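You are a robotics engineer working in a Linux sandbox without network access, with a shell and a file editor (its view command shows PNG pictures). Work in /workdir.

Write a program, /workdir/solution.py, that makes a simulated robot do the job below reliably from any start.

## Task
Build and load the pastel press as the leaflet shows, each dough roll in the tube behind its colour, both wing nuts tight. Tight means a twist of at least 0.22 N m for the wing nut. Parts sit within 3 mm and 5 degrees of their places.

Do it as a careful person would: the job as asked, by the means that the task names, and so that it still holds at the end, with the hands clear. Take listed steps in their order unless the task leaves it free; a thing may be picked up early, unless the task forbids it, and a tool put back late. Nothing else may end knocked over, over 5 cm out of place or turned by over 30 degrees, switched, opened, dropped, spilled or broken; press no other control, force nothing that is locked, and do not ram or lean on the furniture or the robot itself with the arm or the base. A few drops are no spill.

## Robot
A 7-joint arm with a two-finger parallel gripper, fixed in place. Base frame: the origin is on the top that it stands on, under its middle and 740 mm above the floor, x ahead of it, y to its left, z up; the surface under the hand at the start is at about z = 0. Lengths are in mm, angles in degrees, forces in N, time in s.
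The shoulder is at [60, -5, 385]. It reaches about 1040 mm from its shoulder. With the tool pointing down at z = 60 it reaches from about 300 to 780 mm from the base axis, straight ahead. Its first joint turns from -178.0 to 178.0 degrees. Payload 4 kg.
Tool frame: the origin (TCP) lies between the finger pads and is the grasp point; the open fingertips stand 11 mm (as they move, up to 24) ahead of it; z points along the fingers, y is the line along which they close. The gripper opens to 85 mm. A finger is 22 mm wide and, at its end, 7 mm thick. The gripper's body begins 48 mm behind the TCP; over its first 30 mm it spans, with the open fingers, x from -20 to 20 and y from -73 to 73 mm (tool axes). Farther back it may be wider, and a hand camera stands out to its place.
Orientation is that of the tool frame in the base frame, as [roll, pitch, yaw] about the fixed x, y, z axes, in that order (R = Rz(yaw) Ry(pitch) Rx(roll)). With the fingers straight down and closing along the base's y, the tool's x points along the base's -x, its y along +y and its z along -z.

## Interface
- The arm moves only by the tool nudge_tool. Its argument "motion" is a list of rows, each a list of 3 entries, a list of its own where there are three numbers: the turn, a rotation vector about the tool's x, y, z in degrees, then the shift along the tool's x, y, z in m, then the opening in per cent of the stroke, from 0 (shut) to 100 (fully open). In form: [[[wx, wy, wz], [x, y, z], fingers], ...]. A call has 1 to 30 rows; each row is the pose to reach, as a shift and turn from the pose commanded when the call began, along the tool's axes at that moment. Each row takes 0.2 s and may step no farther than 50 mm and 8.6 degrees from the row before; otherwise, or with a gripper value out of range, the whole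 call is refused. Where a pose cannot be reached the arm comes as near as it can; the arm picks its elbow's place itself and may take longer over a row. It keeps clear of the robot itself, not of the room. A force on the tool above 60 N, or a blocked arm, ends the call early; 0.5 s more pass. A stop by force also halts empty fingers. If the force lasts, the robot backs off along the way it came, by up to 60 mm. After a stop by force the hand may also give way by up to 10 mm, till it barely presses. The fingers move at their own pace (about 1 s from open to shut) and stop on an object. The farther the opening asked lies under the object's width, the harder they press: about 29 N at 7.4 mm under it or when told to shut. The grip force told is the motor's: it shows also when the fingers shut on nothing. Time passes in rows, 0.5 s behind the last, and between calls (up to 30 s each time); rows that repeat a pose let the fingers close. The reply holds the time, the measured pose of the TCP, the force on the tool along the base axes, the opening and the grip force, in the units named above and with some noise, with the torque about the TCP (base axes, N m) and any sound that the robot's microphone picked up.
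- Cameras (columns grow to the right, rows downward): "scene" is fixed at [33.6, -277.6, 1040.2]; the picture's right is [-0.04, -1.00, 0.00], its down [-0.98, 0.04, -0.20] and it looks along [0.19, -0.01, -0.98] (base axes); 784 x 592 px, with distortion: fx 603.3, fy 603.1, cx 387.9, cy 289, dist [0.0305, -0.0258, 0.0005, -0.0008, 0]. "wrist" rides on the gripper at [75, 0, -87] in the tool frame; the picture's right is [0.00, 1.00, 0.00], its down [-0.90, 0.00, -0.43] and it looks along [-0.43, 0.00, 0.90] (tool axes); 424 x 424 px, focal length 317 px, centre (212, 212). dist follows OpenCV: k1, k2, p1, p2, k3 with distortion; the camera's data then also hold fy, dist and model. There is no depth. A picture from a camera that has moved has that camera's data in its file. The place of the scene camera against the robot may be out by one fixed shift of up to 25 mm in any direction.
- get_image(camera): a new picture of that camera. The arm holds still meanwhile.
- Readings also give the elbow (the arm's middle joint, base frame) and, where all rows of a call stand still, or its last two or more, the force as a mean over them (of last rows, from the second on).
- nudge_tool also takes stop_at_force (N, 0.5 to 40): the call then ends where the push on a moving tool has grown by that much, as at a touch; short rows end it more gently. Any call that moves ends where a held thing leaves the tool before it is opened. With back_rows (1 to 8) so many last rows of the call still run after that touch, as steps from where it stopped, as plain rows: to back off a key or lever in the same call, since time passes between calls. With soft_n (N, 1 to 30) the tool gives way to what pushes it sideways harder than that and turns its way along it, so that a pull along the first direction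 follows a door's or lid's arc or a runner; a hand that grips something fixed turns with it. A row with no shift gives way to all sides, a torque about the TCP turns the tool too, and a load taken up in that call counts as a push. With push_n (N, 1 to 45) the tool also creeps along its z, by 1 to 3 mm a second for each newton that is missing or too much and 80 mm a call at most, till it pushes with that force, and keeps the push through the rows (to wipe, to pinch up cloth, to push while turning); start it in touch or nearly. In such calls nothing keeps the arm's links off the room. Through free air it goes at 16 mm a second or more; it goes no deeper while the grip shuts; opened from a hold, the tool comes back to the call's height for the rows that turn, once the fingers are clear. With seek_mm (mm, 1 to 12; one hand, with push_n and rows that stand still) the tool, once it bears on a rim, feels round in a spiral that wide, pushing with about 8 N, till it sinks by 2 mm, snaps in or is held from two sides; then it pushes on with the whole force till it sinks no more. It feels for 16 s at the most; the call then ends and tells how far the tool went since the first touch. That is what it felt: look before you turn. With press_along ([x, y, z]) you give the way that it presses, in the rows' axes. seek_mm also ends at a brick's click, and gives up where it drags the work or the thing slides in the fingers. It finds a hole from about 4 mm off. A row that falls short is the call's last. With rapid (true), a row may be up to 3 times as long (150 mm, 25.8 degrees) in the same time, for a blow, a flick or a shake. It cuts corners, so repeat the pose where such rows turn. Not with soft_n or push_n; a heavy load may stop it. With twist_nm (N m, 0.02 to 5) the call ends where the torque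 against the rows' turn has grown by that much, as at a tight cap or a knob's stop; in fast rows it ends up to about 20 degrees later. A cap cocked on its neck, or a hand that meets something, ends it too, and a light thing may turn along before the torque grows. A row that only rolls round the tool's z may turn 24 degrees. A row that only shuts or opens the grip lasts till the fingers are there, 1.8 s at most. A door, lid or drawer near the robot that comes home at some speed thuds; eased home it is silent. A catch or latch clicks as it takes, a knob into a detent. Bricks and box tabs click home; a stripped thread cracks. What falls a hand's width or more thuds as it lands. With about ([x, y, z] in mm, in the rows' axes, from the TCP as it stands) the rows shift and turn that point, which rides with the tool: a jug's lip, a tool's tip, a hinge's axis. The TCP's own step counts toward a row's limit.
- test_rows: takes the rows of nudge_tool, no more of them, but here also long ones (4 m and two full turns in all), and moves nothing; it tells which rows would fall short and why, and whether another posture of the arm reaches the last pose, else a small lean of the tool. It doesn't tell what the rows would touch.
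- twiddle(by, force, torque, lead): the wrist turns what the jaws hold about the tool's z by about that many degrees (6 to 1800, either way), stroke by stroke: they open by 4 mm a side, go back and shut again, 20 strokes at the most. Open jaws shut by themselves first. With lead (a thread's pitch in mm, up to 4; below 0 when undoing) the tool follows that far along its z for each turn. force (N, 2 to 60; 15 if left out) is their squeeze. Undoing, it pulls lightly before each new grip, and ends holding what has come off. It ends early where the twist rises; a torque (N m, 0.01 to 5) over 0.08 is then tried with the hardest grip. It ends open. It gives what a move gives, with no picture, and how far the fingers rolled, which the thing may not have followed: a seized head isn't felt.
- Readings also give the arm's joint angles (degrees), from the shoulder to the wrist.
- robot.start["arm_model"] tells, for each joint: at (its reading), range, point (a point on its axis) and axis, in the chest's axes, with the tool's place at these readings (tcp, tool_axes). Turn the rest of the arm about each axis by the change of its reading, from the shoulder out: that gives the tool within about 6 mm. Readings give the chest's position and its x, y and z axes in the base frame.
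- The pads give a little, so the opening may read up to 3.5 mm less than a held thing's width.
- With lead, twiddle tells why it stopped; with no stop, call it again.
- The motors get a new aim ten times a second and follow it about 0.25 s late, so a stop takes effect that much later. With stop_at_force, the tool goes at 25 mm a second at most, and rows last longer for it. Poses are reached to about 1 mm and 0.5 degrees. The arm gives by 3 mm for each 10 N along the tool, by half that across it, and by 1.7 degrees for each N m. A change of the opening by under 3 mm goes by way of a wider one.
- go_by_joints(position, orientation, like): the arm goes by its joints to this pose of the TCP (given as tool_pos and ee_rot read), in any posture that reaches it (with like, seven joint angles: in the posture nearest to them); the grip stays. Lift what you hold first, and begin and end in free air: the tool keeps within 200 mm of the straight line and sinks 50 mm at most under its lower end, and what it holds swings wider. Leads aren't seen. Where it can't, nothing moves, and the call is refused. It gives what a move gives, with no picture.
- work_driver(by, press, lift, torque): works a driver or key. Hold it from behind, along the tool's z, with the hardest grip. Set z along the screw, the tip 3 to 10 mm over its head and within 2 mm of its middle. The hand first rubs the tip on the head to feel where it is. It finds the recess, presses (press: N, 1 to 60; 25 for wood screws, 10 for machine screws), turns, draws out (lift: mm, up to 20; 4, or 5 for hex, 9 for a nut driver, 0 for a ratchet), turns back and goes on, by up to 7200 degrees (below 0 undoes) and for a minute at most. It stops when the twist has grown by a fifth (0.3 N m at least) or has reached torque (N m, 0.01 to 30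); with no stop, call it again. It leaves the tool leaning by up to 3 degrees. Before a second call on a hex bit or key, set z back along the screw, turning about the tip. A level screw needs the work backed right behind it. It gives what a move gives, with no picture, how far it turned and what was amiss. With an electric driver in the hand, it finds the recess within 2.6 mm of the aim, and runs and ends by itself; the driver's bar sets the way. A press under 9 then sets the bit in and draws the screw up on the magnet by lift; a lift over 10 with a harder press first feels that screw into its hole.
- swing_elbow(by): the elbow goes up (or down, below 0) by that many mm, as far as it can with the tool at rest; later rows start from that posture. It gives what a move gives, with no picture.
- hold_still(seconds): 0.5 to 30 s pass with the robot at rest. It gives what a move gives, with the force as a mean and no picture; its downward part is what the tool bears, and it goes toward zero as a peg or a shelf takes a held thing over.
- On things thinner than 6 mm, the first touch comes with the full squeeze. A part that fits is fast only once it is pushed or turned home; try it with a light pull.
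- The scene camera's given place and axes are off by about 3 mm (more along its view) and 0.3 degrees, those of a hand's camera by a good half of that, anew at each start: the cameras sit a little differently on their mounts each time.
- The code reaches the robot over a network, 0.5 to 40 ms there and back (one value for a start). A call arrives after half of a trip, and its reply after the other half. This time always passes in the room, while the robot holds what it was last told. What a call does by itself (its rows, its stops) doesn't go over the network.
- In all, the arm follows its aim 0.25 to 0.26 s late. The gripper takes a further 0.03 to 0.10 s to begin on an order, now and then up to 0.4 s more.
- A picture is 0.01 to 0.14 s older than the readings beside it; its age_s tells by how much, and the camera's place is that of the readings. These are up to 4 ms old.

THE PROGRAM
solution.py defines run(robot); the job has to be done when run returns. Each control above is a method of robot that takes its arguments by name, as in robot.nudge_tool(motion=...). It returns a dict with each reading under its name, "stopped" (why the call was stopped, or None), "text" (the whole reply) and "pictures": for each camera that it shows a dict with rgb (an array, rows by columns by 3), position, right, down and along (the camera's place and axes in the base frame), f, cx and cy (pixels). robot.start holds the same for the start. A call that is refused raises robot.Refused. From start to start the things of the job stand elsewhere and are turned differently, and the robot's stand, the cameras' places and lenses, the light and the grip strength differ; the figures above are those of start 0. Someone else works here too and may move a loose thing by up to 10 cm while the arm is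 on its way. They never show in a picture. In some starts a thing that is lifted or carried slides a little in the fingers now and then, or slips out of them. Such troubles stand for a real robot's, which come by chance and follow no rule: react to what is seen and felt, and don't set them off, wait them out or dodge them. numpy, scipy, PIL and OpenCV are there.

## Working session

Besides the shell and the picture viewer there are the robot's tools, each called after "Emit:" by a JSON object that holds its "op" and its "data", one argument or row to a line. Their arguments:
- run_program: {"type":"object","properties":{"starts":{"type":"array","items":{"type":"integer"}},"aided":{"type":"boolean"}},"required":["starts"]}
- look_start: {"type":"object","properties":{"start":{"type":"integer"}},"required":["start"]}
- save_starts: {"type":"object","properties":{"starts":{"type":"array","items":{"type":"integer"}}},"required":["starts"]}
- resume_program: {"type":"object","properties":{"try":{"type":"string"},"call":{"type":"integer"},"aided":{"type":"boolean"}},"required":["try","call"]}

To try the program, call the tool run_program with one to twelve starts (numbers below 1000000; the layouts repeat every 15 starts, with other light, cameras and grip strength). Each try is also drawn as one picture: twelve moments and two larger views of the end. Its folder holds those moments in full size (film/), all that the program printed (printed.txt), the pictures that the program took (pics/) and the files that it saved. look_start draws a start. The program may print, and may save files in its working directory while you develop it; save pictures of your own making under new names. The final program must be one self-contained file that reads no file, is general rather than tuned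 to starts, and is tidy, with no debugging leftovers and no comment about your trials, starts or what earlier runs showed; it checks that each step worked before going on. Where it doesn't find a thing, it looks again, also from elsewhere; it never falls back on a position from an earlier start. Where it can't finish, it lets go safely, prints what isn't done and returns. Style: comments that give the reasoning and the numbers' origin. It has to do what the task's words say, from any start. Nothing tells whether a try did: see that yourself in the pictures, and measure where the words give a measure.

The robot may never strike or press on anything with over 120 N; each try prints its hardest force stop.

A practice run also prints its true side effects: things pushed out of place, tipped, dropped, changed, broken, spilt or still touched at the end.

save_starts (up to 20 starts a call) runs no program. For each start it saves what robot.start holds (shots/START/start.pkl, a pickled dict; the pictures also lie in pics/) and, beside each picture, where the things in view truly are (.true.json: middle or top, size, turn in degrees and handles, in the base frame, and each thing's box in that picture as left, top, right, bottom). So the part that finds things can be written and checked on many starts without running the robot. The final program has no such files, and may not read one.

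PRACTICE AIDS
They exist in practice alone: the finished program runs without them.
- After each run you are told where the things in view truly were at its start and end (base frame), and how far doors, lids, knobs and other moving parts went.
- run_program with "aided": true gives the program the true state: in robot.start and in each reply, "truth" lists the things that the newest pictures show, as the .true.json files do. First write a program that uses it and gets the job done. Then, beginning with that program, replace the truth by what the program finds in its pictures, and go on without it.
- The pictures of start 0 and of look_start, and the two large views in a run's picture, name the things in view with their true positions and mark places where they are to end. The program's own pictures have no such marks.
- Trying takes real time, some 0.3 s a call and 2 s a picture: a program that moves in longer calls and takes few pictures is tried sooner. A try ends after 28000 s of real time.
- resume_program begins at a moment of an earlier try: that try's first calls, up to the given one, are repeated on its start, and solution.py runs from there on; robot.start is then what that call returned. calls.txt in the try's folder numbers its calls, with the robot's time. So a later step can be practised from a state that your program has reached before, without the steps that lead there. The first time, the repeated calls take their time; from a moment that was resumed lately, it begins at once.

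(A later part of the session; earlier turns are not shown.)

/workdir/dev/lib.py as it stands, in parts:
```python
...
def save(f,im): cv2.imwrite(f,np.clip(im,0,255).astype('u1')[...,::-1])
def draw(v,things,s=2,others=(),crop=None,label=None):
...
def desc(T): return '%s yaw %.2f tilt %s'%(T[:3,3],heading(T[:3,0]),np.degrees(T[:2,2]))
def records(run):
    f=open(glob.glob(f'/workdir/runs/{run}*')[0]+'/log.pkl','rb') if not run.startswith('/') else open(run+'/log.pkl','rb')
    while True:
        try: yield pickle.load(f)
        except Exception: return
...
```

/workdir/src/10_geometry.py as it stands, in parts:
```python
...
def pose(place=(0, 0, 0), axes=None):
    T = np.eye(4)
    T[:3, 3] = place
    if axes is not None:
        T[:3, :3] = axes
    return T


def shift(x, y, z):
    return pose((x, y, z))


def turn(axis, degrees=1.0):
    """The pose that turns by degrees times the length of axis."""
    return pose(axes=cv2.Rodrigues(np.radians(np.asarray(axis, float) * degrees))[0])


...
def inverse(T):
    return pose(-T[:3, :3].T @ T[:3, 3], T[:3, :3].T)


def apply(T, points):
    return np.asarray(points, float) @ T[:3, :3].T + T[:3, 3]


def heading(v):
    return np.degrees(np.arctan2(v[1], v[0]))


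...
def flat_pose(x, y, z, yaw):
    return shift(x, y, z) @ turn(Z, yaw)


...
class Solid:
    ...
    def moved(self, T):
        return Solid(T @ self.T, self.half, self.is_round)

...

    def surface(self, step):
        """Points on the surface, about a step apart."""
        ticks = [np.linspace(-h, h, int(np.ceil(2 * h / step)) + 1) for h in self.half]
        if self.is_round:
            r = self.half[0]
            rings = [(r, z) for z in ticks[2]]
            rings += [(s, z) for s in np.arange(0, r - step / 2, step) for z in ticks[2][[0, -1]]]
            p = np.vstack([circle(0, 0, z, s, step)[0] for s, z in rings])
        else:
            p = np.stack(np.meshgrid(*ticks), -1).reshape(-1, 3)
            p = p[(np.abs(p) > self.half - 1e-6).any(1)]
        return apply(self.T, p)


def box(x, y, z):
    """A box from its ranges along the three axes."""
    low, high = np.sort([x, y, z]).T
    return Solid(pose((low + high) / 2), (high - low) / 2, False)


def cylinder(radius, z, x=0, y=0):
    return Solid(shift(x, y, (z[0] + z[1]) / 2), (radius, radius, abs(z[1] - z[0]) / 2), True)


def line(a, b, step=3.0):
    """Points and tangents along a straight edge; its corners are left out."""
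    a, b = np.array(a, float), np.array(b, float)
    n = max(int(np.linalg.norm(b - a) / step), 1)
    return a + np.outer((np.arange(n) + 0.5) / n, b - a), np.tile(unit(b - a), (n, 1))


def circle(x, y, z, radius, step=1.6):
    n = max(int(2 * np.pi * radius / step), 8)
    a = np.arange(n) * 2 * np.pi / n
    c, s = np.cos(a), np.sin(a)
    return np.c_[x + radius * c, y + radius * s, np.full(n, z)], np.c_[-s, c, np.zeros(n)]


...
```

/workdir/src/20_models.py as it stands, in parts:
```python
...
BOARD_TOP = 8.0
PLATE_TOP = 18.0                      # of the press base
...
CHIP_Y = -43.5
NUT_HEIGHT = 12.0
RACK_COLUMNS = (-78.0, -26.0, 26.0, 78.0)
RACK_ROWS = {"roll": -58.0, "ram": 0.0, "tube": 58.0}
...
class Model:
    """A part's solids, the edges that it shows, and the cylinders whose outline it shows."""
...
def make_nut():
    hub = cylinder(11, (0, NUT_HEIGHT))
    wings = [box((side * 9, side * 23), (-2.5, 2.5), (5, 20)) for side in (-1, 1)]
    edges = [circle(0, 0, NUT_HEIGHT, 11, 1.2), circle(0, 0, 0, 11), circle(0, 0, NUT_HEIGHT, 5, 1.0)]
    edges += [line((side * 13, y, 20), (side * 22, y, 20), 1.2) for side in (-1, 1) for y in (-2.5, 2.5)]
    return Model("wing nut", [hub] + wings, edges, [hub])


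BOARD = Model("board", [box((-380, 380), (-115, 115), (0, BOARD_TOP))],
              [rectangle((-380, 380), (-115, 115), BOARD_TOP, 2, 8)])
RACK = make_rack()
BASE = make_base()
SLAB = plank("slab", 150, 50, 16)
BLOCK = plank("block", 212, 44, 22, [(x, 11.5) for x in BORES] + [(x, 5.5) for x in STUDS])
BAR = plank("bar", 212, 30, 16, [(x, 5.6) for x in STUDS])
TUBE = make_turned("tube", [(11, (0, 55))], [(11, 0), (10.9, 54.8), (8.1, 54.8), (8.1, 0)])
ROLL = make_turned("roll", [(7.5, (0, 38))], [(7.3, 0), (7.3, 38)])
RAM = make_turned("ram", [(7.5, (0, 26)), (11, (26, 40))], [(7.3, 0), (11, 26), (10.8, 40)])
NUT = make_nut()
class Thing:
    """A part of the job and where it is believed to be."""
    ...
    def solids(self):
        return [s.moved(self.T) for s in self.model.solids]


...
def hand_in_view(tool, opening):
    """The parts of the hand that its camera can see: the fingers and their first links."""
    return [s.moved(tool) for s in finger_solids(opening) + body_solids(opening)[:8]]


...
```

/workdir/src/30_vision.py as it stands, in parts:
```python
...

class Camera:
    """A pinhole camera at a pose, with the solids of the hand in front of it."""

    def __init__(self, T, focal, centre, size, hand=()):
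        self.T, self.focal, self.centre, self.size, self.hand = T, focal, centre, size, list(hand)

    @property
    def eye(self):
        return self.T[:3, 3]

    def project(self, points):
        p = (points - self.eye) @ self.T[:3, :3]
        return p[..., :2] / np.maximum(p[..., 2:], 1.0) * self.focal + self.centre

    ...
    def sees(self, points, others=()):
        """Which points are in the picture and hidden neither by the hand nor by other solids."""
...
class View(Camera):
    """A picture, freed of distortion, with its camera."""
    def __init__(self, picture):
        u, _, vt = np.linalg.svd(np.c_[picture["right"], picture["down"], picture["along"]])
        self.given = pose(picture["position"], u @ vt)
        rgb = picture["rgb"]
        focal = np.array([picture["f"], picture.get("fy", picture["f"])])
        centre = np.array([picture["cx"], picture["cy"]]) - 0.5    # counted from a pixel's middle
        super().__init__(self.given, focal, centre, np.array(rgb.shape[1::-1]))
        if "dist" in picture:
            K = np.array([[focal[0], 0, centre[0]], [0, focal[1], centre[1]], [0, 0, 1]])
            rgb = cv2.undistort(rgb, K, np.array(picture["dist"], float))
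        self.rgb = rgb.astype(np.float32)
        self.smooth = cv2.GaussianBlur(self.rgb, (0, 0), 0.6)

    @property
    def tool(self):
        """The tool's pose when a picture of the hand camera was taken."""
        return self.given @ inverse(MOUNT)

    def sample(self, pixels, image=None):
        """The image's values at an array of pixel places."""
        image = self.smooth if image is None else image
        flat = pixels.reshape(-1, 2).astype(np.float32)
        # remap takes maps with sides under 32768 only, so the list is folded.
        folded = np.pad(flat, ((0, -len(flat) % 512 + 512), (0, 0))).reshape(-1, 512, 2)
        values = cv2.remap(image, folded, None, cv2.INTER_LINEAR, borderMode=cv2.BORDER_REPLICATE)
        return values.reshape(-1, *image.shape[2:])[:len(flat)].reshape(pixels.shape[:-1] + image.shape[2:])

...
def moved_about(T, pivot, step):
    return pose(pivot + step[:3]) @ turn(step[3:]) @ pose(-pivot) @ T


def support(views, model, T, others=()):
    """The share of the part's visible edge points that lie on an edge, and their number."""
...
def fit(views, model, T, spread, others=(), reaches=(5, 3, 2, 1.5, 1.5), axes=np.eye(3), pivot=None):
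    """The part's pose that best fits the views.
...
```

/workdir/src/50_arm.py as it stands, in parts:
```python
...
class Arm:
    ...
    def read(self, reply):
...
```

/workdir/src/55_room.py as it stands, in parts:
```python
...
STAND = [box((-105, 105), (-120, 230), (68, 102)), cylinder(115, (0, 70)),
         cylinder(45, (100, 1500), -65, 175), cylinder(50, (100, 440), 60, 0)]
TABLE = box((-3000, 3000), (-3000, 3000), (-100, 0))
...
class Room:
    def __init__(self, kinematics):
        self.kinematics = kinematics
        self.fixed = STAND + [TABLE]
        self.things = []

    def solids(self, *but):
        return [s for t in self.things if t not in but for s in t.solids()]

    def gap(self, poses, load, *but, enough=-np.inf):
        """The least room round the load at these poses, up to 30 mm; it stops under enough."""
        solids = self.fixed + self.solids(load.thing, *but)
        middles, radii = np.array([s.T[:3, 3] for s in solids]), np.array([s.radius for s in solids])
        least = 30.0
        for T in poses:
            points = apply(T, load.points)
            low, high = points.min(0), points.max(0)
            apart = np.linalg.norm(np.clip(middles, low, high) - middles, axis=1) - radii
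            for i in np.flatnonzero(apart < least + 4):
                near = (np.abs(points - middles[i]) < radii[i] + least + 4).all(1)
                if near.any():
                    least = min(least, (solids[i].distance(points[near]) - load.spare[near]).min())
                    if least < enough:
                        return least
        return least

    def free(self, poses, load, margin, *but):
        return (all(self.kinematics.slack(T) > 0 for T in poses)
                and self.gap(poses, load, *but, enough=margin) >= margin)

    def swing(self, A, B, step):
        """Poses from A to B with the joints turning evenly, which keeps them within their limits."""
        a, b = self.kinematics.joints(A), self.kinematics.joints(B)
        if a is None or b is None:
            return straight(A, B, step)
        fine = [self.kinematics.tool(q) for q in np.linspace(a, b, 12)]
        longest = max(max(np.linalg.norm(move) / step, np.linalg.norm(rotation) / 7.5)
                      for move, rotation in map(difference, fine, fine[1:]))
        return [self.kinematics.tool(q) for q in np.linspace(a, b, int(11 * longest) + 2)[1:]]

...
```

```bash
cd /workdir; python3 - <<'E'
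s=open('src/20_models.py').read()
s=s.replace("NUT_HEIGHT = 12.0\n","NUT_HEIGHT = 12.0                     # of its hub\n")
s=s.replace('''box((side * 9, side * 23), (-2.5, 2.5), (5, 20))''','''box((side * 10, side * 24), (-2.5, 2.5), (4, 24))''')
s=s.replace("line((side * 13, y, 20), (side * 22, y, 20), 1.2)","line((side * 14, y, 21), (side * 22, y, 21), 1.2)")
open('src/20_models.py','w').write(s)
s=open('src/30_vision.py').read()
s=s.replace('''        self.smooth = cv2.GaussianBlur(self.rgb, (0, 0), 0.6)
''','''        self.smooth = cv2.GaussianBlur(self.rgb, (0, 0), 0.6)
        # Tone: the log of the brightness, and the logs of red and of blue over green.
        log = np.log(self.smooth + 8)
        self.tone = np.dstack([log.mean(2), log[..., 0] - log[..., 1], log[..., 2] - log[..., 1]])
        self.likenesses = {}
''')
s=s.replace('''    def sample(self''','''    def likeness(self, colours):
        """For each pixel, 0 to 1: how much it looks like one of these colours."""
        if colours not in self.likenesses:
            maps = []
            for low, high in (np.array(TONES[colour], np.float32).T for colour in colours):
                beyond = np.maximum(np.maximum(low - self.tone, self.tone - high), 0) / TONE_BLUR
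                maps.append(np.exp(-0.5 * np.square(beyond).sum(2)))
            self.likenesses[colours] = np.max(maps, 0)
        return self.likenesses[colours]

    def cover(self, solids):
        """The pixels that these solids cover."""
        mask = np.zeros(self.size[::-1], np.uint8)
        for solid in solids:
            points = solid.outline()
            points = points[(points - self.eye) @ self.T[:3, 2] > 10]
            if len(points) > 2:
                corners = np.round(self.project(points) * 8).astype(np.int32)
                cv2.fillConvexPoly(mask, cv2.convexHull(corners), 1, shift=3)
        return mask

    def sample(self''')
s=s.replace('''class Camera:''','''# Ranges of the three tone values for each colour, once the camera's cast is taken out.
TONES = {
    "green": ((3.2, 5.6), (-0.26, -0.11), (-0.2, 0.03)),      # the table, and the press base
    "board": ((3.8, 5.6), (0.04, 0.15), (-0.3, -0.12)),
    "rack": ((3.8, 5.6), (0.16, 0.26), (-0.42, -0.24)),
    "walnut": ((3.4, 5.1), (0.17, 0.32), (-0.2, -0.06)),
    "white": ((4.85, 5.6), (-0.03, 0.04), (-0.07, 0.03)),
    "steel": ((4.35, 5.6), (-0.06, 0.04), (-0.06, 0.08)),
    "black": ((2.0, 4.45), (-0.06, 0.05), (-0.05, 0.1)),
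    "brass": ((2.8, 5.4), (0.08, 0.7), (-2.5, -0.6)),
    "yellow": ((3.6, 5.4), (0.15, 0.38), (-1.2, -0.62)),
    "blue": ((3.0, 5.2), (-0.4, -0.05), (0.5, 1.2)),
    "brown": ((3.2, 5.0), (0.45, 0.8), (-0.4, -0.12)),
}
TONE_BLUR = np.array([0.12, 0.03, 0.04], np.float32)
TABLE_TONE = np.array([0, -0.17, -0.10])
DOUGH = ("yellow", "blue", "brown", "white")


class Camera:''')
open('src/30_vision.py','w').write(s)
s=open('src/10_geometry.py').read()
s=s.replace('''    def surface(self, step):''','''    def outline(self):
        """Few points that span the solid: a long one gets rings of them all along."""
        ring = circle(0, 0, 0, 1, 0.4)[0][:, :2] if self.is_round else [(1, 1), (1, -1), (-1, 1), (-1, -1)]
        levels = np.linspace(-1, 1, int(self.half[2] / 25) + 2)
        return apply(self.T, np.c_[np.tile(ring, (len(levels), 1)), levels.repeat(len(ring))] * self.half)

    def surface(self, step):''')
open('src/10_geometry.py','w').write(s)
E
cat > src/60_finding.py <<'E'
# ---------------------------------------------------------------------------
# Finding: colours tell where a part may be, and its edges tell whether it is.
# ---------------------------------------------------------------------------

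COLOURS = {RACK: ("rack",), BASE: ("green",), SLAB: ("white",), BLOCK: ("walnut",), BAR: ("steel",),
           TUBE: ("brass",), ROLL: DOUGH, RAM: ("black",), NUT: ("steel",)}
LABEL = box((-80, 80), (CHIP_Y - 9.5, CHIP_Y + 9.5), (-1, 1))


def stance(model, rotation):
    """The pose in which the part, turned like that, rests on z = 0 with its middle over the origin."""
    T = rotation @ pose(-model.middle)
    return shift(0, 0, -apply(T, model.surface)[:, 2].min()) @ T


# The ways a part can rest, each with the turn about the vertical after which it looks the same.
# A ram lies on its head's rim and its stem's end, 3.5 mm lower over 26 mm: 7.7 degrees.
STANCES = {model: [(stance(model, np.eye(4)), 0 if model.is_round else 180)] for model in COLOURS}
STANCES[TUBE].append((stance(TUBE, turn(Y, 90)), 180))
STANCES[ROLL].append((stance(ROLL, turn(Y, 90)), 180))
STANCES[RAM] += [(stance(RAM, turn(Y, 180)), 0), (stance(RAM, turn(Y, 82.3)), 360)]


def colours_of(thing):
    return (thing.colour,) if thing.colour else COLOURS[thing.model]


class Map:
    """A level grid of places, for pooling what several views show."""

    def __init__(self, T, x, y, step):
        self.T, self.step = T, step
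        u, v = np.meshgrid(np.arange(*x, step), np.arange(*y, step))
        self.places = apply(T, np.dstack([u, v, 0 * u]))

    def pool(self, views, hidden, colours, z):
        """The mean likeness at that height over the views, and where any of them sees it.

        Views agree on a place only if it is in the thing, so this is about its cross-section.
        """
        total, count = np.zeros((2,) + self.places.shape[:2], np.float32)
        for view, mask in zip(views, hidden):
            pixels = view.project(self.places + z * Z)
            seen = view.inside(pixels) & (view.sample(pixels, mask) == 0)
            total += seen * view.sample(pixels, view.likeness(colours))
            count += seen
        return total / np.maximum(count, 1), count > 0

    def match(self, layers, yaws, count):
        """The best places and yaws for a pattern: [(picture, solid, weight in it, weight round it)]."""
        reach = int((max(np.linalg.norm(s.T[:2, 3]) + np.hypot(*s.half[:2]) for _, s, _, _ in layers) + 15) / self.step)
        u, v = np.meshgrid(*[np.arange(-reach, reach + 1) * self.step] * 2)
        scores = []
        for yaw in yaws:
            score = 0
            for picture, solid, inside, around in layers:
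                grid = apply(turn(Z, -yaw), np.dstack([u, v, 0 * u])) + solid.T[2, 3] * Z
                distance = solid.distance(grid)
                inner, ring = distance < 0, (distance > 3) & (distance < 15)
                kernel = inside * inner / inner.sum() + around * ring / ring.sum()
                score += cv2.filter2D(picture, -1, kernel.astype(np.float32), borderType=cv2.BORDER_CONSTANT)
            scores.append(score)
        best, turned = np.max(scores, 0), np.argmax(scores, 0)
        peaks = np.argwhere((best == ndimage.maximum_filter(best, int(20 / self.step) | 1)) & (best > 0.15))
        peaks = sorted(map(tuple, peaks), key=lambda i: -best[i])[:count]
        return [(best[i], flat_pose(*self.places[i][:2], 0, heading(self.T[:3, 0]) + yaws[turned[i]])) for i in peaks]


def guess_board(view):
    """The wooden board on the green table in a picture of the whole scene, and how sure that is."""
    grid = Map(np.eye(4), (-700, 1100), (-1000, 1000), 8)
    pixels = view.project(grid.places + BOARD_TOP * Z)
    warm = np.clip(view.sample(pixels, view.tone)[..., 1] / 0.08, -1, 1) * view.inside(pixels)
    # Its middle is strewn with parts, and the floor is of wood too: the green round it counts more.
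    score, T = grid.match([(warm.astype(np.float32), BOARD.solids[0], 1, -1.2)], range(0, 180, 2), 1)[0]
    T = fit([view], BOARD, T, (15, 15, 0.01, 0.01, 0.01, 2), reaches=(8, 5, 3, 2, 1.5))
    # Its y is to point away from the robot, to the leaflets.
    return T if apply(inverse(T), (0, 0, 0))[1] < 0 else T @ turn(Z, 180), support([view], BOARD, T)[0]


def colour_match(views, thing, others):
    """How well the part's colour fills its outline and stays within it, up to 1."""
    fill, spill = [], []
    for view in views:
        own = view.cover(thing.solids())
        if own.any():
            free = view.cover(view.hand + others) == 0
            likeness = view.likeness(colours_of(thing))
            fill.append(likeness[free & (cv2.erode(own, np.ones((3, 3))) > 0)])
            ring = cv2.dilate(own, np.ones((13, 13))) > cv2.dilate(own, np.ones((5, 5)))
            spill.append(likeness[free & ring])
    if not fill:
        return 0.0
    fill, spill = (np.concatenate(part).sum() / (sum(map(len, part)) + 10) for part in (fill, spill))
    # The base is the table's colour, and the rack nearly the board's.
    return fill - (0 if thing.model in (BASE, RACK) else spill)


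class Finder:
    """Finds parts in views, given what is known of the room."""

    def __init__(self, room):
        self.room = room

    def others(self, thing):
        return STAND + self.room.solids(thing, self.room.board, self.room.rack)

    def facing(self, views, thing):
        """The views that show some of the thing."""
        points = apply(thing.T, thing.model.surface[::7])
        return [v for v in views if v.sees(points, STAND).mean() > 0.25]

    def rested(self, thing):
        """The thing set on what lies under it, and how sure its pose is then."""
        points = apply(thing.T, thing.model.surface)
        low = points[points[:, 2] < points[:, 2].min() + 2.5]
        levels = self.room.levels(low[::len(low) // 40 + 1], thing)
        standing = thing.model.is_round and abs(thing.T[2, 2]) > 0.9
        if standing and self.room.in_rack(thing):
            levels = np.array([BOARD_TOP])
        level = np.median(levels) if standing else np.percentile(levels, [30, 80]).mean()
        T = shift(0, 0, level - points[:, 2].min()) @ thing.T
        if np.ptp(levels) < 1 or standing:
            return T, (6, 6, 0.4, 0.3, 0.3, 6)
        return T, (6, 6, 4, 6, 6, 6)

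    def refine(self, views, thing, reaches=(5, 3, 2, 1.5, 1.5)):
        """Fits the thing to the views; gives how well it then matches them, up to 1."""
        others = self.others(thing)
        for stage in (reaches[:-2], reaches[-2:]):
            T, spread = self.rested(thing)
            thing.T = fit(views, thing.model, T, spread, others + self.room.rack_top(thing), stage)
        return self.score(views, thing)

    def score(self, views, thing):
        others = self.others(thing)
        edges = support(views, thing.model, thing.T, others + self.room.rack_top(thing))[0]
        return edges * np.sqrt(max(colour_match(views, thing, others), 0))

    def seeds(self, views, model, grid, count):
        """Rough level poses where the model's colours are."""
        hidden = [cv2.dilate(v.cover(v.hand + self.others(None)), np.ones((5, 5))) for v in views]
        if model is BASE:
            label, chips, green = (grid.pool(views, hidden, colours, PLATE_TOP + 5)[0]
                                   for colours in (DOUGH, DOUGH[:3], ("green",)))
            layers = [(label, LABEL, 0.5, -0.5), (chips, LABEL, 0.7, 0), (green, BASE.solids[1], 0.4, 0)]
            return [T for _, T in grid.match(layers, range(0, 360, 3), count)]
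        if model.radius > 40:
            picture = grid.pool(views, hidden, COLOURS[model], model.size[2])[0]
            return [T for _, T in grid.match([(picture, model.solids[0], 1, -1)], range(0, 180, 3), count)]
        # Whichever way a small part rests on the table, board or rack, one of these heights cuts it.
        picture = np.maximum(*(grid.pool(views, hidden, COLOURS[model], z)[0] for z in (12, 28)))
        return [T for _, T in grid.match([(picture, cylinder(9, (-1, 1)), 1, -0.7)], [0], count)]

    def centred(self, views, model, seed, rest, period):
        """The pose near the seed at which a small part, resting like that, is fullest of its colour."""
        offsets = np.array([(x, y, 0) for x in range(-14, 15, 2) for y in range(-14, 15, 2)])
        start = self.rested(Thing(model, seed @ rest))[0]
        hand = [cv2.dilate(v.cover(v.hand + self.others(None)), np.ones((3, 3))) for v in views]
        maps = [np.where(mask, 0.3, v.likeness(COLOURS[model])).astype(np.float32) for v, mask in zip(views, hand)]
        best = -1, start
        for yaw in range(0, period or 1, 12):
            T = moved_about(start, seed[:3, 3], np.r_[0, 0, 0, 0, 0, yaw])
            points = apply(T, model.surface[::len(model.surface) // 50 + 1]) + offsets[:, None]
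            fill = sum(v.sample(v.project(points), m).mean(1) for v, m in zip(views, maps))
            if fill.max() > best[0]:
                best = fill.max(), pose(offsets[fill.argmax()]) @ T
        return best[1]

    def candidates(self, views, model, grid, count):
        """Things of that model as the views show them, with their scores, the best first."""
        found = []
        for seed in self.seeds(views, model, grid, count):
            showing = self.facing(views, Thing(model, seed))
            tried = []
            for rest, period in STANCES[model] if showing else []:
                T = seed @ rest if model.radius > 40 else self.centred(showing, model, seed, rest, period)
                thing = Thing(model, T)
                tried.append((self.refine(showing, thing), thing))
            found += sorted(tried, key=lambda entry: -entry[0])[:1]
        return sorted(found, key=lambda entry: -entry[0])
E
python3 - <<'E'
s=open('/workdir/src/55_room.py').read()
s=s.replace('''        self.things = []

''','''        self.things = []
        self.board = self.rack = None

    def set_board(self, T):
        self.things = [t for t in self.things if t is not self.board]
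        self.board = Thing(BOARD, T)
        self.things.append(self.board)
        # The leaflets lean back at 50 degrees from 55 mm or more behind the board.
        self.fixed = STAND + [TABLE, box((-1500, 1500), (0, 340), (-250, 0)).moved(T @ shift(0, 165, 0) @ turn(X, 53))]

    def levels(self, points, *but):
        """The height of what lies under each point, be it the table or a flat part."""
        heights = np.zeros(len(points))
        for thing in self.things:
            if thing not in but and thing.model.radius > 40:
                slab = thing.solids()[0]
                x, y, z = (slab.T[:3, i] for i in range(3))
                top = slab.T[:3, 3] + z * np.sign(z[2]) * slab.half[2]
                level = top[2] - (points - top)[:, :2] @ z[:2] / z[2]
                on = np.c_[points[:, :2], level] - top
                over = (np.abs(on @ x) < slab.half[0]) & (np.abs(on @ y) < slab.half[1])
                heights = np.where(over, np.maximum(heights, level), heights)
        return heights

    def in_rack(self, thing):
        """Whether the thing stands in one of the rack's holes, which go right through."""
        if self.rack is None or abs(thing.T[2, 2]) < 0.9 or thing.model.name not in RACK_ROWS:
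            return False
        x, y, _ = np.abs(apply(inverse(self.rack.T), thing.middle))
        return np.hypot(np.abs(x - np.array(RACK_COLUMNS)).min(), min(y, abs(y - RACK_ROWS["tube"]))) < 6

    def rack_top(self, thing):
        return self.rack.solids() if self.in_rack(thing) else []

''')
open('/workdir/src/55_room.py','w').write(s)
E
cat > dev/f1.py <<'E'
import sys; sys.path.insert(0,'/workdir/dev')
from lib import *
import time
def load(d):
    recs=list(records('/workdir/'+d)); st=recs[0][3]
    views=[View(r['pictures']['wrist']) for n,name,kw,r in recs if name=='get_image' and 'wrist' in r['pictures']]
    for v in views: v.hand=hand_in_view(v.tool,85)
    t=np.vstack([v.tone[(v.tone[...,1]<-0.08)&(np.abs(v.tone[...,2]+0.1)<0.2)] for v in views]); cast=(np.median(t,0)-TABLE_TONE)*(0,1,1)
    for v in views: v.tone-=cast.astype('f4')
    truth=list(st['truth'])
    for r in recs:
        for t in r[3].get('truth',[]):
            if 'nut' in t['name'] and not any(u['centre']==t['centre'] for u in truth): truth.append(t)
    return st,views,truth
if __name__=='__main__':
  for d in sorted(glob.glob('runs/00[89]_*'),key=lambda d:d[-2:]):
    if len(sys.argv)>1 and d[-2:] not in sys.argv[1:]: continue
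    st,views,truth=load(d); t0=time.time()
    room=Room(None); B,sc=guess_board(View(st['pictures']['scene']))
    B=fit(views,BOARD,B,(25,25,0.01,0.01,0.01,1),STAND,reaches=(25,15,8,4,2,1.5))
    room.set_board(B); f=Finder(room); grid_=Map(B,(-620,620),(-400,250),3)
    out=f'{d[-2:]} board {sc:.2f} {support(views,BOARD,B,STAND)[0]:.2f}'
    for model,n in ((BASE,1),(RACK,1),(BLOCK,1),(SLAB,1),(BAR,1),(TUBE,4),(ROLL,4),(RAM,4),(NUT,2)):
        c=f.candidates(views,model,grid_,n+4); out+=f' |{model.name[:4]}'
        k=0
        for s,t in c:
            if any(np.linalg.norm(t.middle-u.middle)<14 and u.model is model for u in room.things): continue
            tr=[u for u in truth if model.name in u['name']]
            e=min([np.linalg.norm(t.middle-u['centre']) for u in tr]+[99])
            if k<n:
                room.things.append(t)
                if model is RACK: room.rack=t; out+=' '+str(np.round(apply(inverse(B),t.T[:3,3])[:2]))
                out+=f' {s*100:.0f}'+(f'!{e:.0f}' if e>3.5 and tr else '')+({0:'L',-1:'I'}.get(round(t.T[2,2]),''))
            elif k==n: out+=f' ({s*100:.0f})'
            k+=1
    print(out,f'{time.time()-t0:.0f}s',flush=True)
    if len(sys.argv)>1: save('v/a.png',grid([draw(v,room.things,1.5 and 2,STAND) for v in views],3))
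E
python3 dev/f1.py
```

```text
15 board 0.79 0.82 |base 62 (12) |rack [255. -20.] 79 (18) |bloc 72 (22) |slab 87 (41) |bar 87 (39) |tube 80 72 71 68 (27) |roll 70 59 30!99 21!99L (17) |ram 79 77 77 72 (19) |wing 58 15 (10) 17s
16 board 0.68 0.77 |base 64 (11) |rack [255. -20.] 81 (19) |bloc 60 (19) |slab 78 (24) |bar 76 (28) |tube 74 73 72 27!99 (14) |roll 70 70 38!99L 29!99L (28) |ram 80 78 77 39!99L (10) |wing 65 22!99 (19) 18s
17 board 0.71 0.72 |base 71 (36) |rack [255. -20.] 78 (20) |bloc 64 (23) |slab 80 (32) |bar 70!6 (26) |tube 83 80 70 69 (39) |roll 67 63 26!20L 24!99L (19) |ram 76 70 62 36!16L (30) |wing 66 64 (17) 18s
18 board 0.75 0.77 |base 37!83 (10) |rack [255. -20.] 83 (18) |bloc 55 (17) |slab 78 (39) |bar 80 (16) |tube 77 75 70 20!99 (18) |roll 68 63 39!99L 19!99 (17) |ram 74 72 71 55 (28) |wing 18!99 16!99 (15) 15s
19 board 0.76 0.82 |base 51!7 (8) |rack [255. -20.] 82 (20) |bloc 67 (20) |slab 90 (40) |bar 93 (33) |tube 79 74 68 12!99L (11) |roll 71 62 35!99L 31!99 (12) |ram 73 64 57 25!99L (19) |wing 66 15 (14) 15s
20 board 0.79 0.76 |base 38!83 (9) |rack [255. -20.] 85 (20) |bloc 79 (20) |slab 67 (30) |bar 80!4 (13) |tube 80 77 18!99L 17!99L (14) |roll 73 68 54!99 37!99L (36) |ram 75 74 73 73I (24) |wing 70 67 (20) 15s
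21 board 0.66 0.78 |base 60!6 (11) |rack [255. -20.] 86 (23) |bloc 70 (20) |slab 85 (26) |bar 88 (13) |tube 77 77 76 76 (21) |roll 80 70 40!99L 28!99L (19) |ram 77 76 70L 69 (25) |wing 65 19!99 (17) 15s
22 board 0.73 0.80 |base 75 (35) |rack [255. -19.] 79 (20) |bloc 71 (19) |slab 83 (41) |bar 89 (25) |tube 73 71 71 70 (17) |roll 63 59 58 30!99L (23) |ram 72 68 58L 31!7I (9) |wing 58 56 (19) 14s
23 board 0.86 0.78 |base 71!4 (9) |rack [253. -20.] 70 (19) |bloc 72 (10) |slab 91 (33) |bar 84 (30) |tube 67 65 36!99 33!99L (25) |roll 57 30!99L 23!99 16!99L (14) |ram 61 58 52 47 (23) |wing 51 22!99 (17) 21s
24 board 0.88 0.89 |base 64 (41) |rack [255. -20.] 83 (23) |bloc 68 (24) |slab 81 (38) |bar 85 (19) |tube 77 75 66 16!99L (14) |roll 69 67 32!99L 32!99L (20) |ram 70 70 68 57L (13) |wing 64 19 (11) 24s
25 board 0.65 0.72 |base 79 (9) |rack [255. -20.] 81 (14) |bloc 69 (21) |slab 76 (35) |bar 89 (25) |tube 72 72 70 68 (20) |roll 67 66 39!99L 31!99L (29) |ram 72 71 67 63I (19) |wing 64!84 19!99 (13) 23s
26 board 0.83 0.82 |base 7!99 (6) |rack [255. -20.] 79 (15) |bloc 70 (20) |slab 65 (15) |bar 79!7 (37) |tube 78 70 21!99 18!99L (9) |roll 69 52 50!99 47!99L (41) |ram 71 70 65 59!4 (27) |wing 66 35 (19) 24s
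27 board 0.66 0.77 |base 64 (38) |rack [235.  -4.] 16 (15) |bloc 75 (20) |slab 86 (26) |bar 82 (31) |tube 66 51!10 48!8 34!99L (29) |roll 71 62 39!99L 31!13 (24) |ram 62 58 40!5I 29!10 (14) |wing 66 16 (10) 24s
28 board 0.68 0.70 |base 69!6 (8) |rack [256. -19.] 78 (18) |bloc 56 (17) |slab 74 (43) |bar 73 (27) |tube 65 60 58 12!99L (11) |roll 50!4 46 28!99L 28!99L (21) |ram 63 58 56 56 (18) |wing 50!99 18!99 (15) 25s
29 board 0.41 0.50 |base 83 (12) |rack [ 14. -19.] 86 (21) |bloc 13!22 (10) |slab 74!5 (30) |bar 84!7 (28) |tube 78 78 77 68 (17) |roll 70 64 41!99L 38!99L (31) |ram 76 74 73 67 (17) |wing 25!99 19!99 (13) 24s
```

```bash
cd /workdir; cat > dev/f2.py <<'E'
import sys; sys.path.insert(0,'/workdir/dev')
from f1 import *
ims=[]
for n in sys.argv[1:]:
    d=glob.glob(f'runs/00[89]_start{n}')[0]
    st,views,truth=load(d)
    room=Room(None); B,sc=guess_board(View(st['pictures']['scene'])); print(desc(B))
    B=fit(views,BOARD,B,(25,25,0.01,0.01,0.01,1),STAND,reaches=(25,15,8,4,2,1.5)); print(desc(B))
    g=Map(B,(-560,560),(-380,230),2)
    hidden=[cv2.dilate(v.cover(v.hand+STAND),np.ones((5,5))) for v in views]
    tot=np.zeros(g.places.shape); cnt=np.zeros(g.places.shape[:2])
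    for v,m in zip(views,hidden):
        px=v.project(g.places+14*Z); s=v.inside(px)&(v.sample(px,m)==0); tot+=s[...,None]*v.sample(px); cnt+=s
    ims.append((tot/np.maximum(cnt,1)[...,None])[::-1])
    P=lambda c,z: g.pool(views,hidden,c,z)[0][::-1]*255
    ims.append(np.dstack([P(('brass',),28),P(('steel',),12),P(('black',),12)]))
    ims.append(np.dstack([P(DOUGH[:3],23),P(('white',),23),P(('rack',),15)]))
save('v/a.png',grid([i.astype('u1') for i in ims],3))
E
python3 dev/f2.py 18 20 26 27 29
```

```text
[335.64 270.82   0.  ] yaw -0.01 tilt [-0. -0.]
[352.36 263.78   0.  ] yaw -0.05 tilt [-0. -0.]
[441.49 -75.18  -0.  ] yaw -45.01 tilt [0. 0.]
[432.57 -61.91  -0.01] yaw -45.01 tilt [0. 0.]
[ 264.41 -362.66    0.  ] yaw -90.09 tilt [ 0. -0.]
[ 264.08 -350.     -0.  ] yaw -89.93 tilt [-0. -0.]
[292.24 256.37  -0.  ] yaw 0.01 tilt [0. 0.]
[300.25 261.78  -0.  ] yaw 0.02 tilt [0. 0.]
[ 558.2  -209.62   -0.  ] yaw -45.07 tilt [0. 0.]
[ 569.29 -196.7    -0.  ] yaw -44.95 tilt [0. 0.]
```

View /workdir/v/a.png

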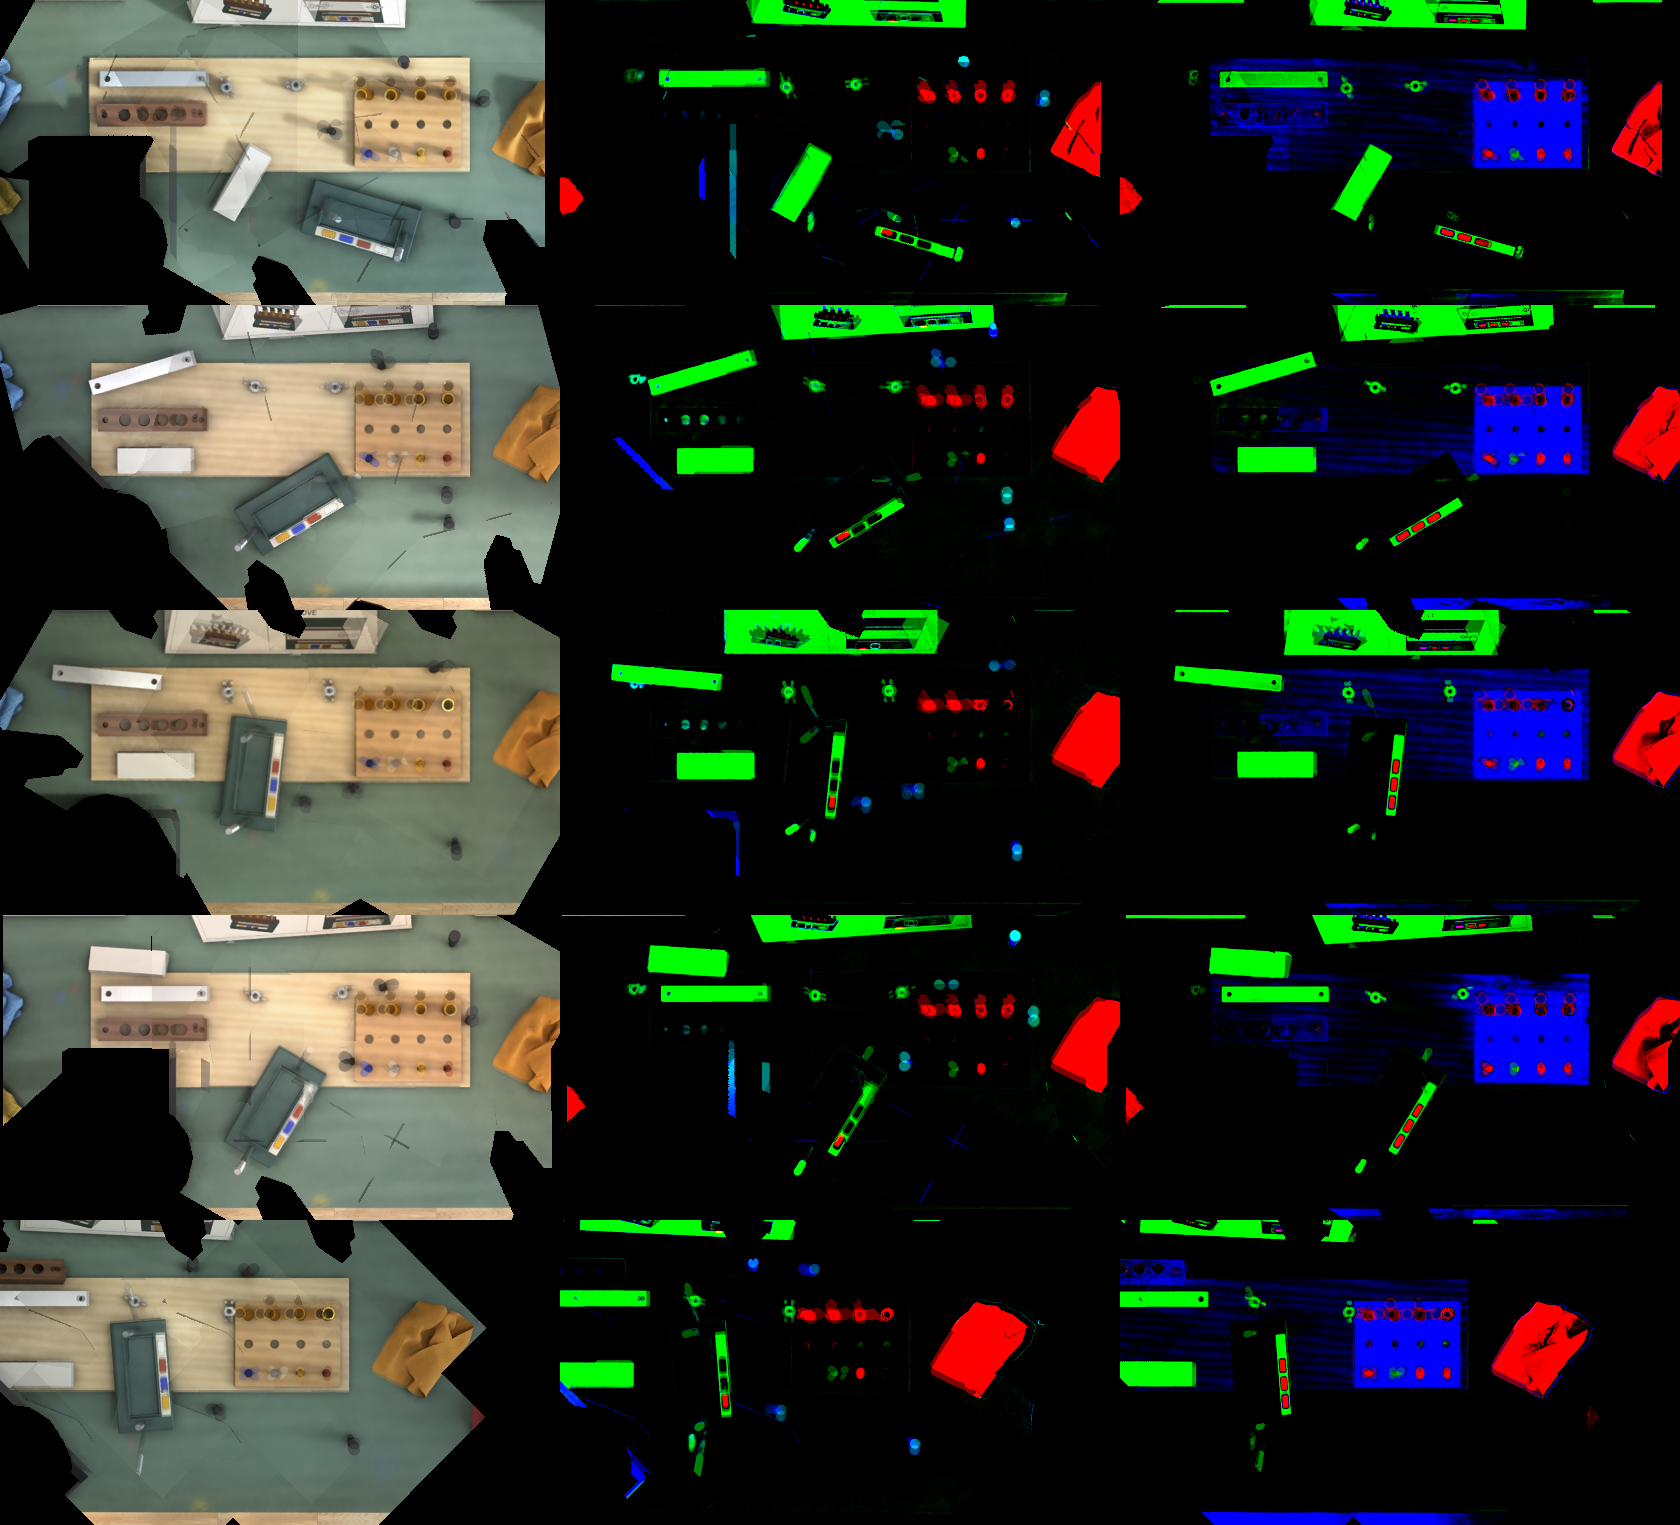

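```bash
cd /workdir; cat > dev/f3.py <<'E'
import sys; sys.path.insert(0,'/workdir/dev')
from f1 import *
V=[]
for n in (15,16,18,23,24,19):
    st,views,truth=load(glob.glob(f'runs/00[89]_start{n}')[0]); V+=views
# top edges of the stand's plate, one at a time
for name,a,b in (('x+',(105,-100,100),(105,210,100)),('y+',(-90,230,100),(90,230,100)),('y-',(-90,-120,100),(90,-120,100))):
    M=Model('e',[box((0,1),(0,1),(0,1))],[line(a,b)])
    T=fit(V,M,np.eye(4),(10,10,10,.001,.001,.001),reaches=(14,10,6,4,2,2)); print(name,T[:3,3],support(V,M,T))
ims=[]
for v in V:
    m=v.cover(STAND)
    if m.mean()>0.08:
        im=v.rgb.copy()*1.3; e=cv2.morphologyEx(m,cv2.MORPH_GRADIENT,np.ones((2,2)))>0; im[e]=(255,0,0)
        m=v.cover(v.hand); e=cv2.morphologyEx(m,cv2.MORPH_GRADIENT,np.ones((2,2)))>0; im[e]=(255,255,0); ims.append(np.clip(im,0,255))
save('v/a.png',grid(ims[:8],4))
E
python3 dev/f3.py
```

```text
x+ [-3.81  0.   -0.1 ] (np.float64(0.07778440641968527), 747)
y+ [  0.    -7.95 -15.69] (np.float64(0.6264914886879791), 277)
y- [-0.   -9.48  6.02] (np.float64(0.4732999990891219), 239)
```

View /workdir/v/a.png

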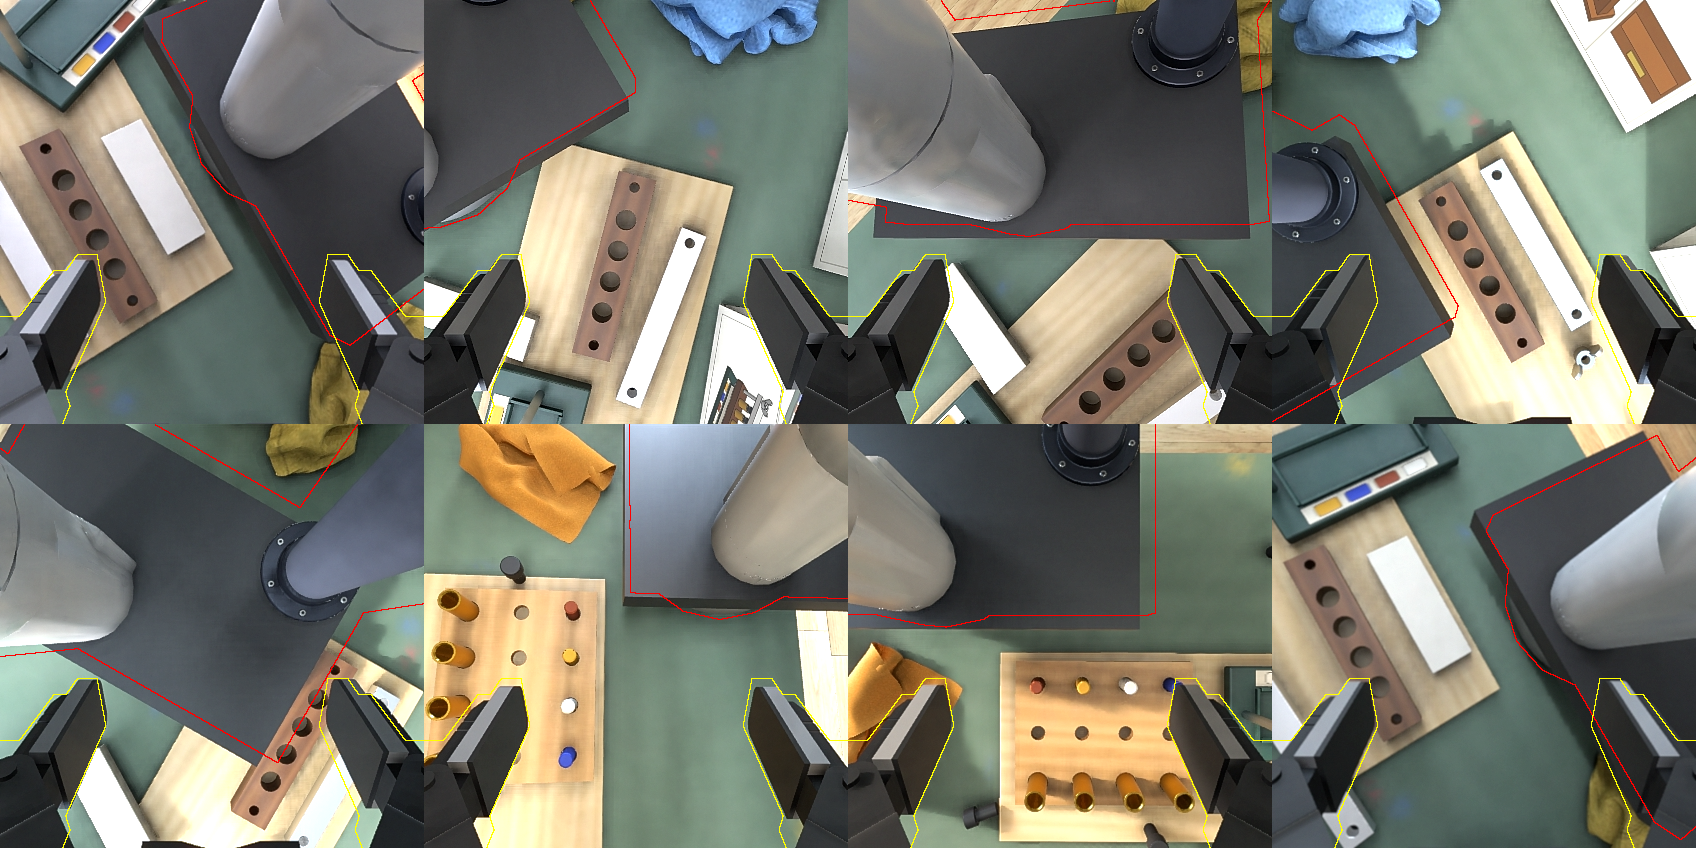

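```bash
cd /workdir; cat > dev/f3.py <<'E'
import sys; sys.path.insert(0,'/workdir/dev')
from f1 import *
V=[]
for n in (15,16,18,23,24,19,21,26,27):
    st,views,truth=load(glob.glob(f'runs/00[89]_start{n}')[0]); V+=[v for v in views if v.cover(STAND).mean()>0.03]
for name,a,b,d in (('x+',(120,-100,0),(120,200,0),X),('x-',(-100,-100,0),(-100,120,0),X),('y+',(0,220,0),(100,220,0),Y),('y-',(-90,-125,0),(100,-125,0),Y)):
    M=Model('e',[box((0,1),(0,1),(0,1))],[line(a,b,8)]); res=[]
    for z in range(56,110,4):
        for o in range(-24,25,2):
            s,n=support(V,M,pose(o*d+z*Z)); res.append((round(s,2),n,float(np.dot(a,d)+o),z))
    print(name,sorted(res)[::-1][:6])
res=[]
for r in range(70,130,3):
  for z in (0,20,40,60):
    for cx in (0,10,20):
        M=Model('e',[box((0,1),(0,1),(0,1))],[circle(cx,0,z,r,8)]); s,n=support(V,M,np.eye(4),[box((-95,120),(-130,220),(72,100))]); res.append((round(s*n),n,r,z,cx))
print(sorted(res)[::-1][:6])
E
python3 dev/f3.py | sed 's/np.float64//g'
```

```text
x+ [((0.49), 437, 120.0, 68), ((0.44), 360, 122.0, 104), ((0.43), 366, 120.0, 100), ((0.4), 445, 120.0, 64), ((0.39), 430, 122.0, 72), ((0.35), 350, 122.0, 108)]
x- [((0.39), 78, -98.0, 92), ((0.38), 77, -92.0, 100), ((0.37), 79, -94.0, 96), ((0.31), 79, -102.0, 88), ((0.31), 78, -96.0, 96), ((0.31), 74, -86.0, 108)]
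y+ [((0.62), 87, 222.0, 84), ((0.57), 86, 216.0, 100), ((0.44), 87, 224.0, 92), ((0.43), 89, 220.0, 76), ((0.43), 86, 216.0, 104), ((0.4), 87, 222.0, 88)]
y- [((0.41), 99, -129.0, 108), ((0.37), 103, -129.0, 104), ((0.35), 116, -137.0, 88), ((0.33), 101, -131.0, 104), ((0.3), 147, -127.0, 64), ((0.3), 99, -131.0, 108)]
[(126, 226, 109, 0, 0), (105, 242, 112, 0, 0), (100, 210, 100, 0, 10), (99, 264, 121, 20, 0), (97, 223, 103, 0, 10), (96, 232, 118, 20, 0)]
```

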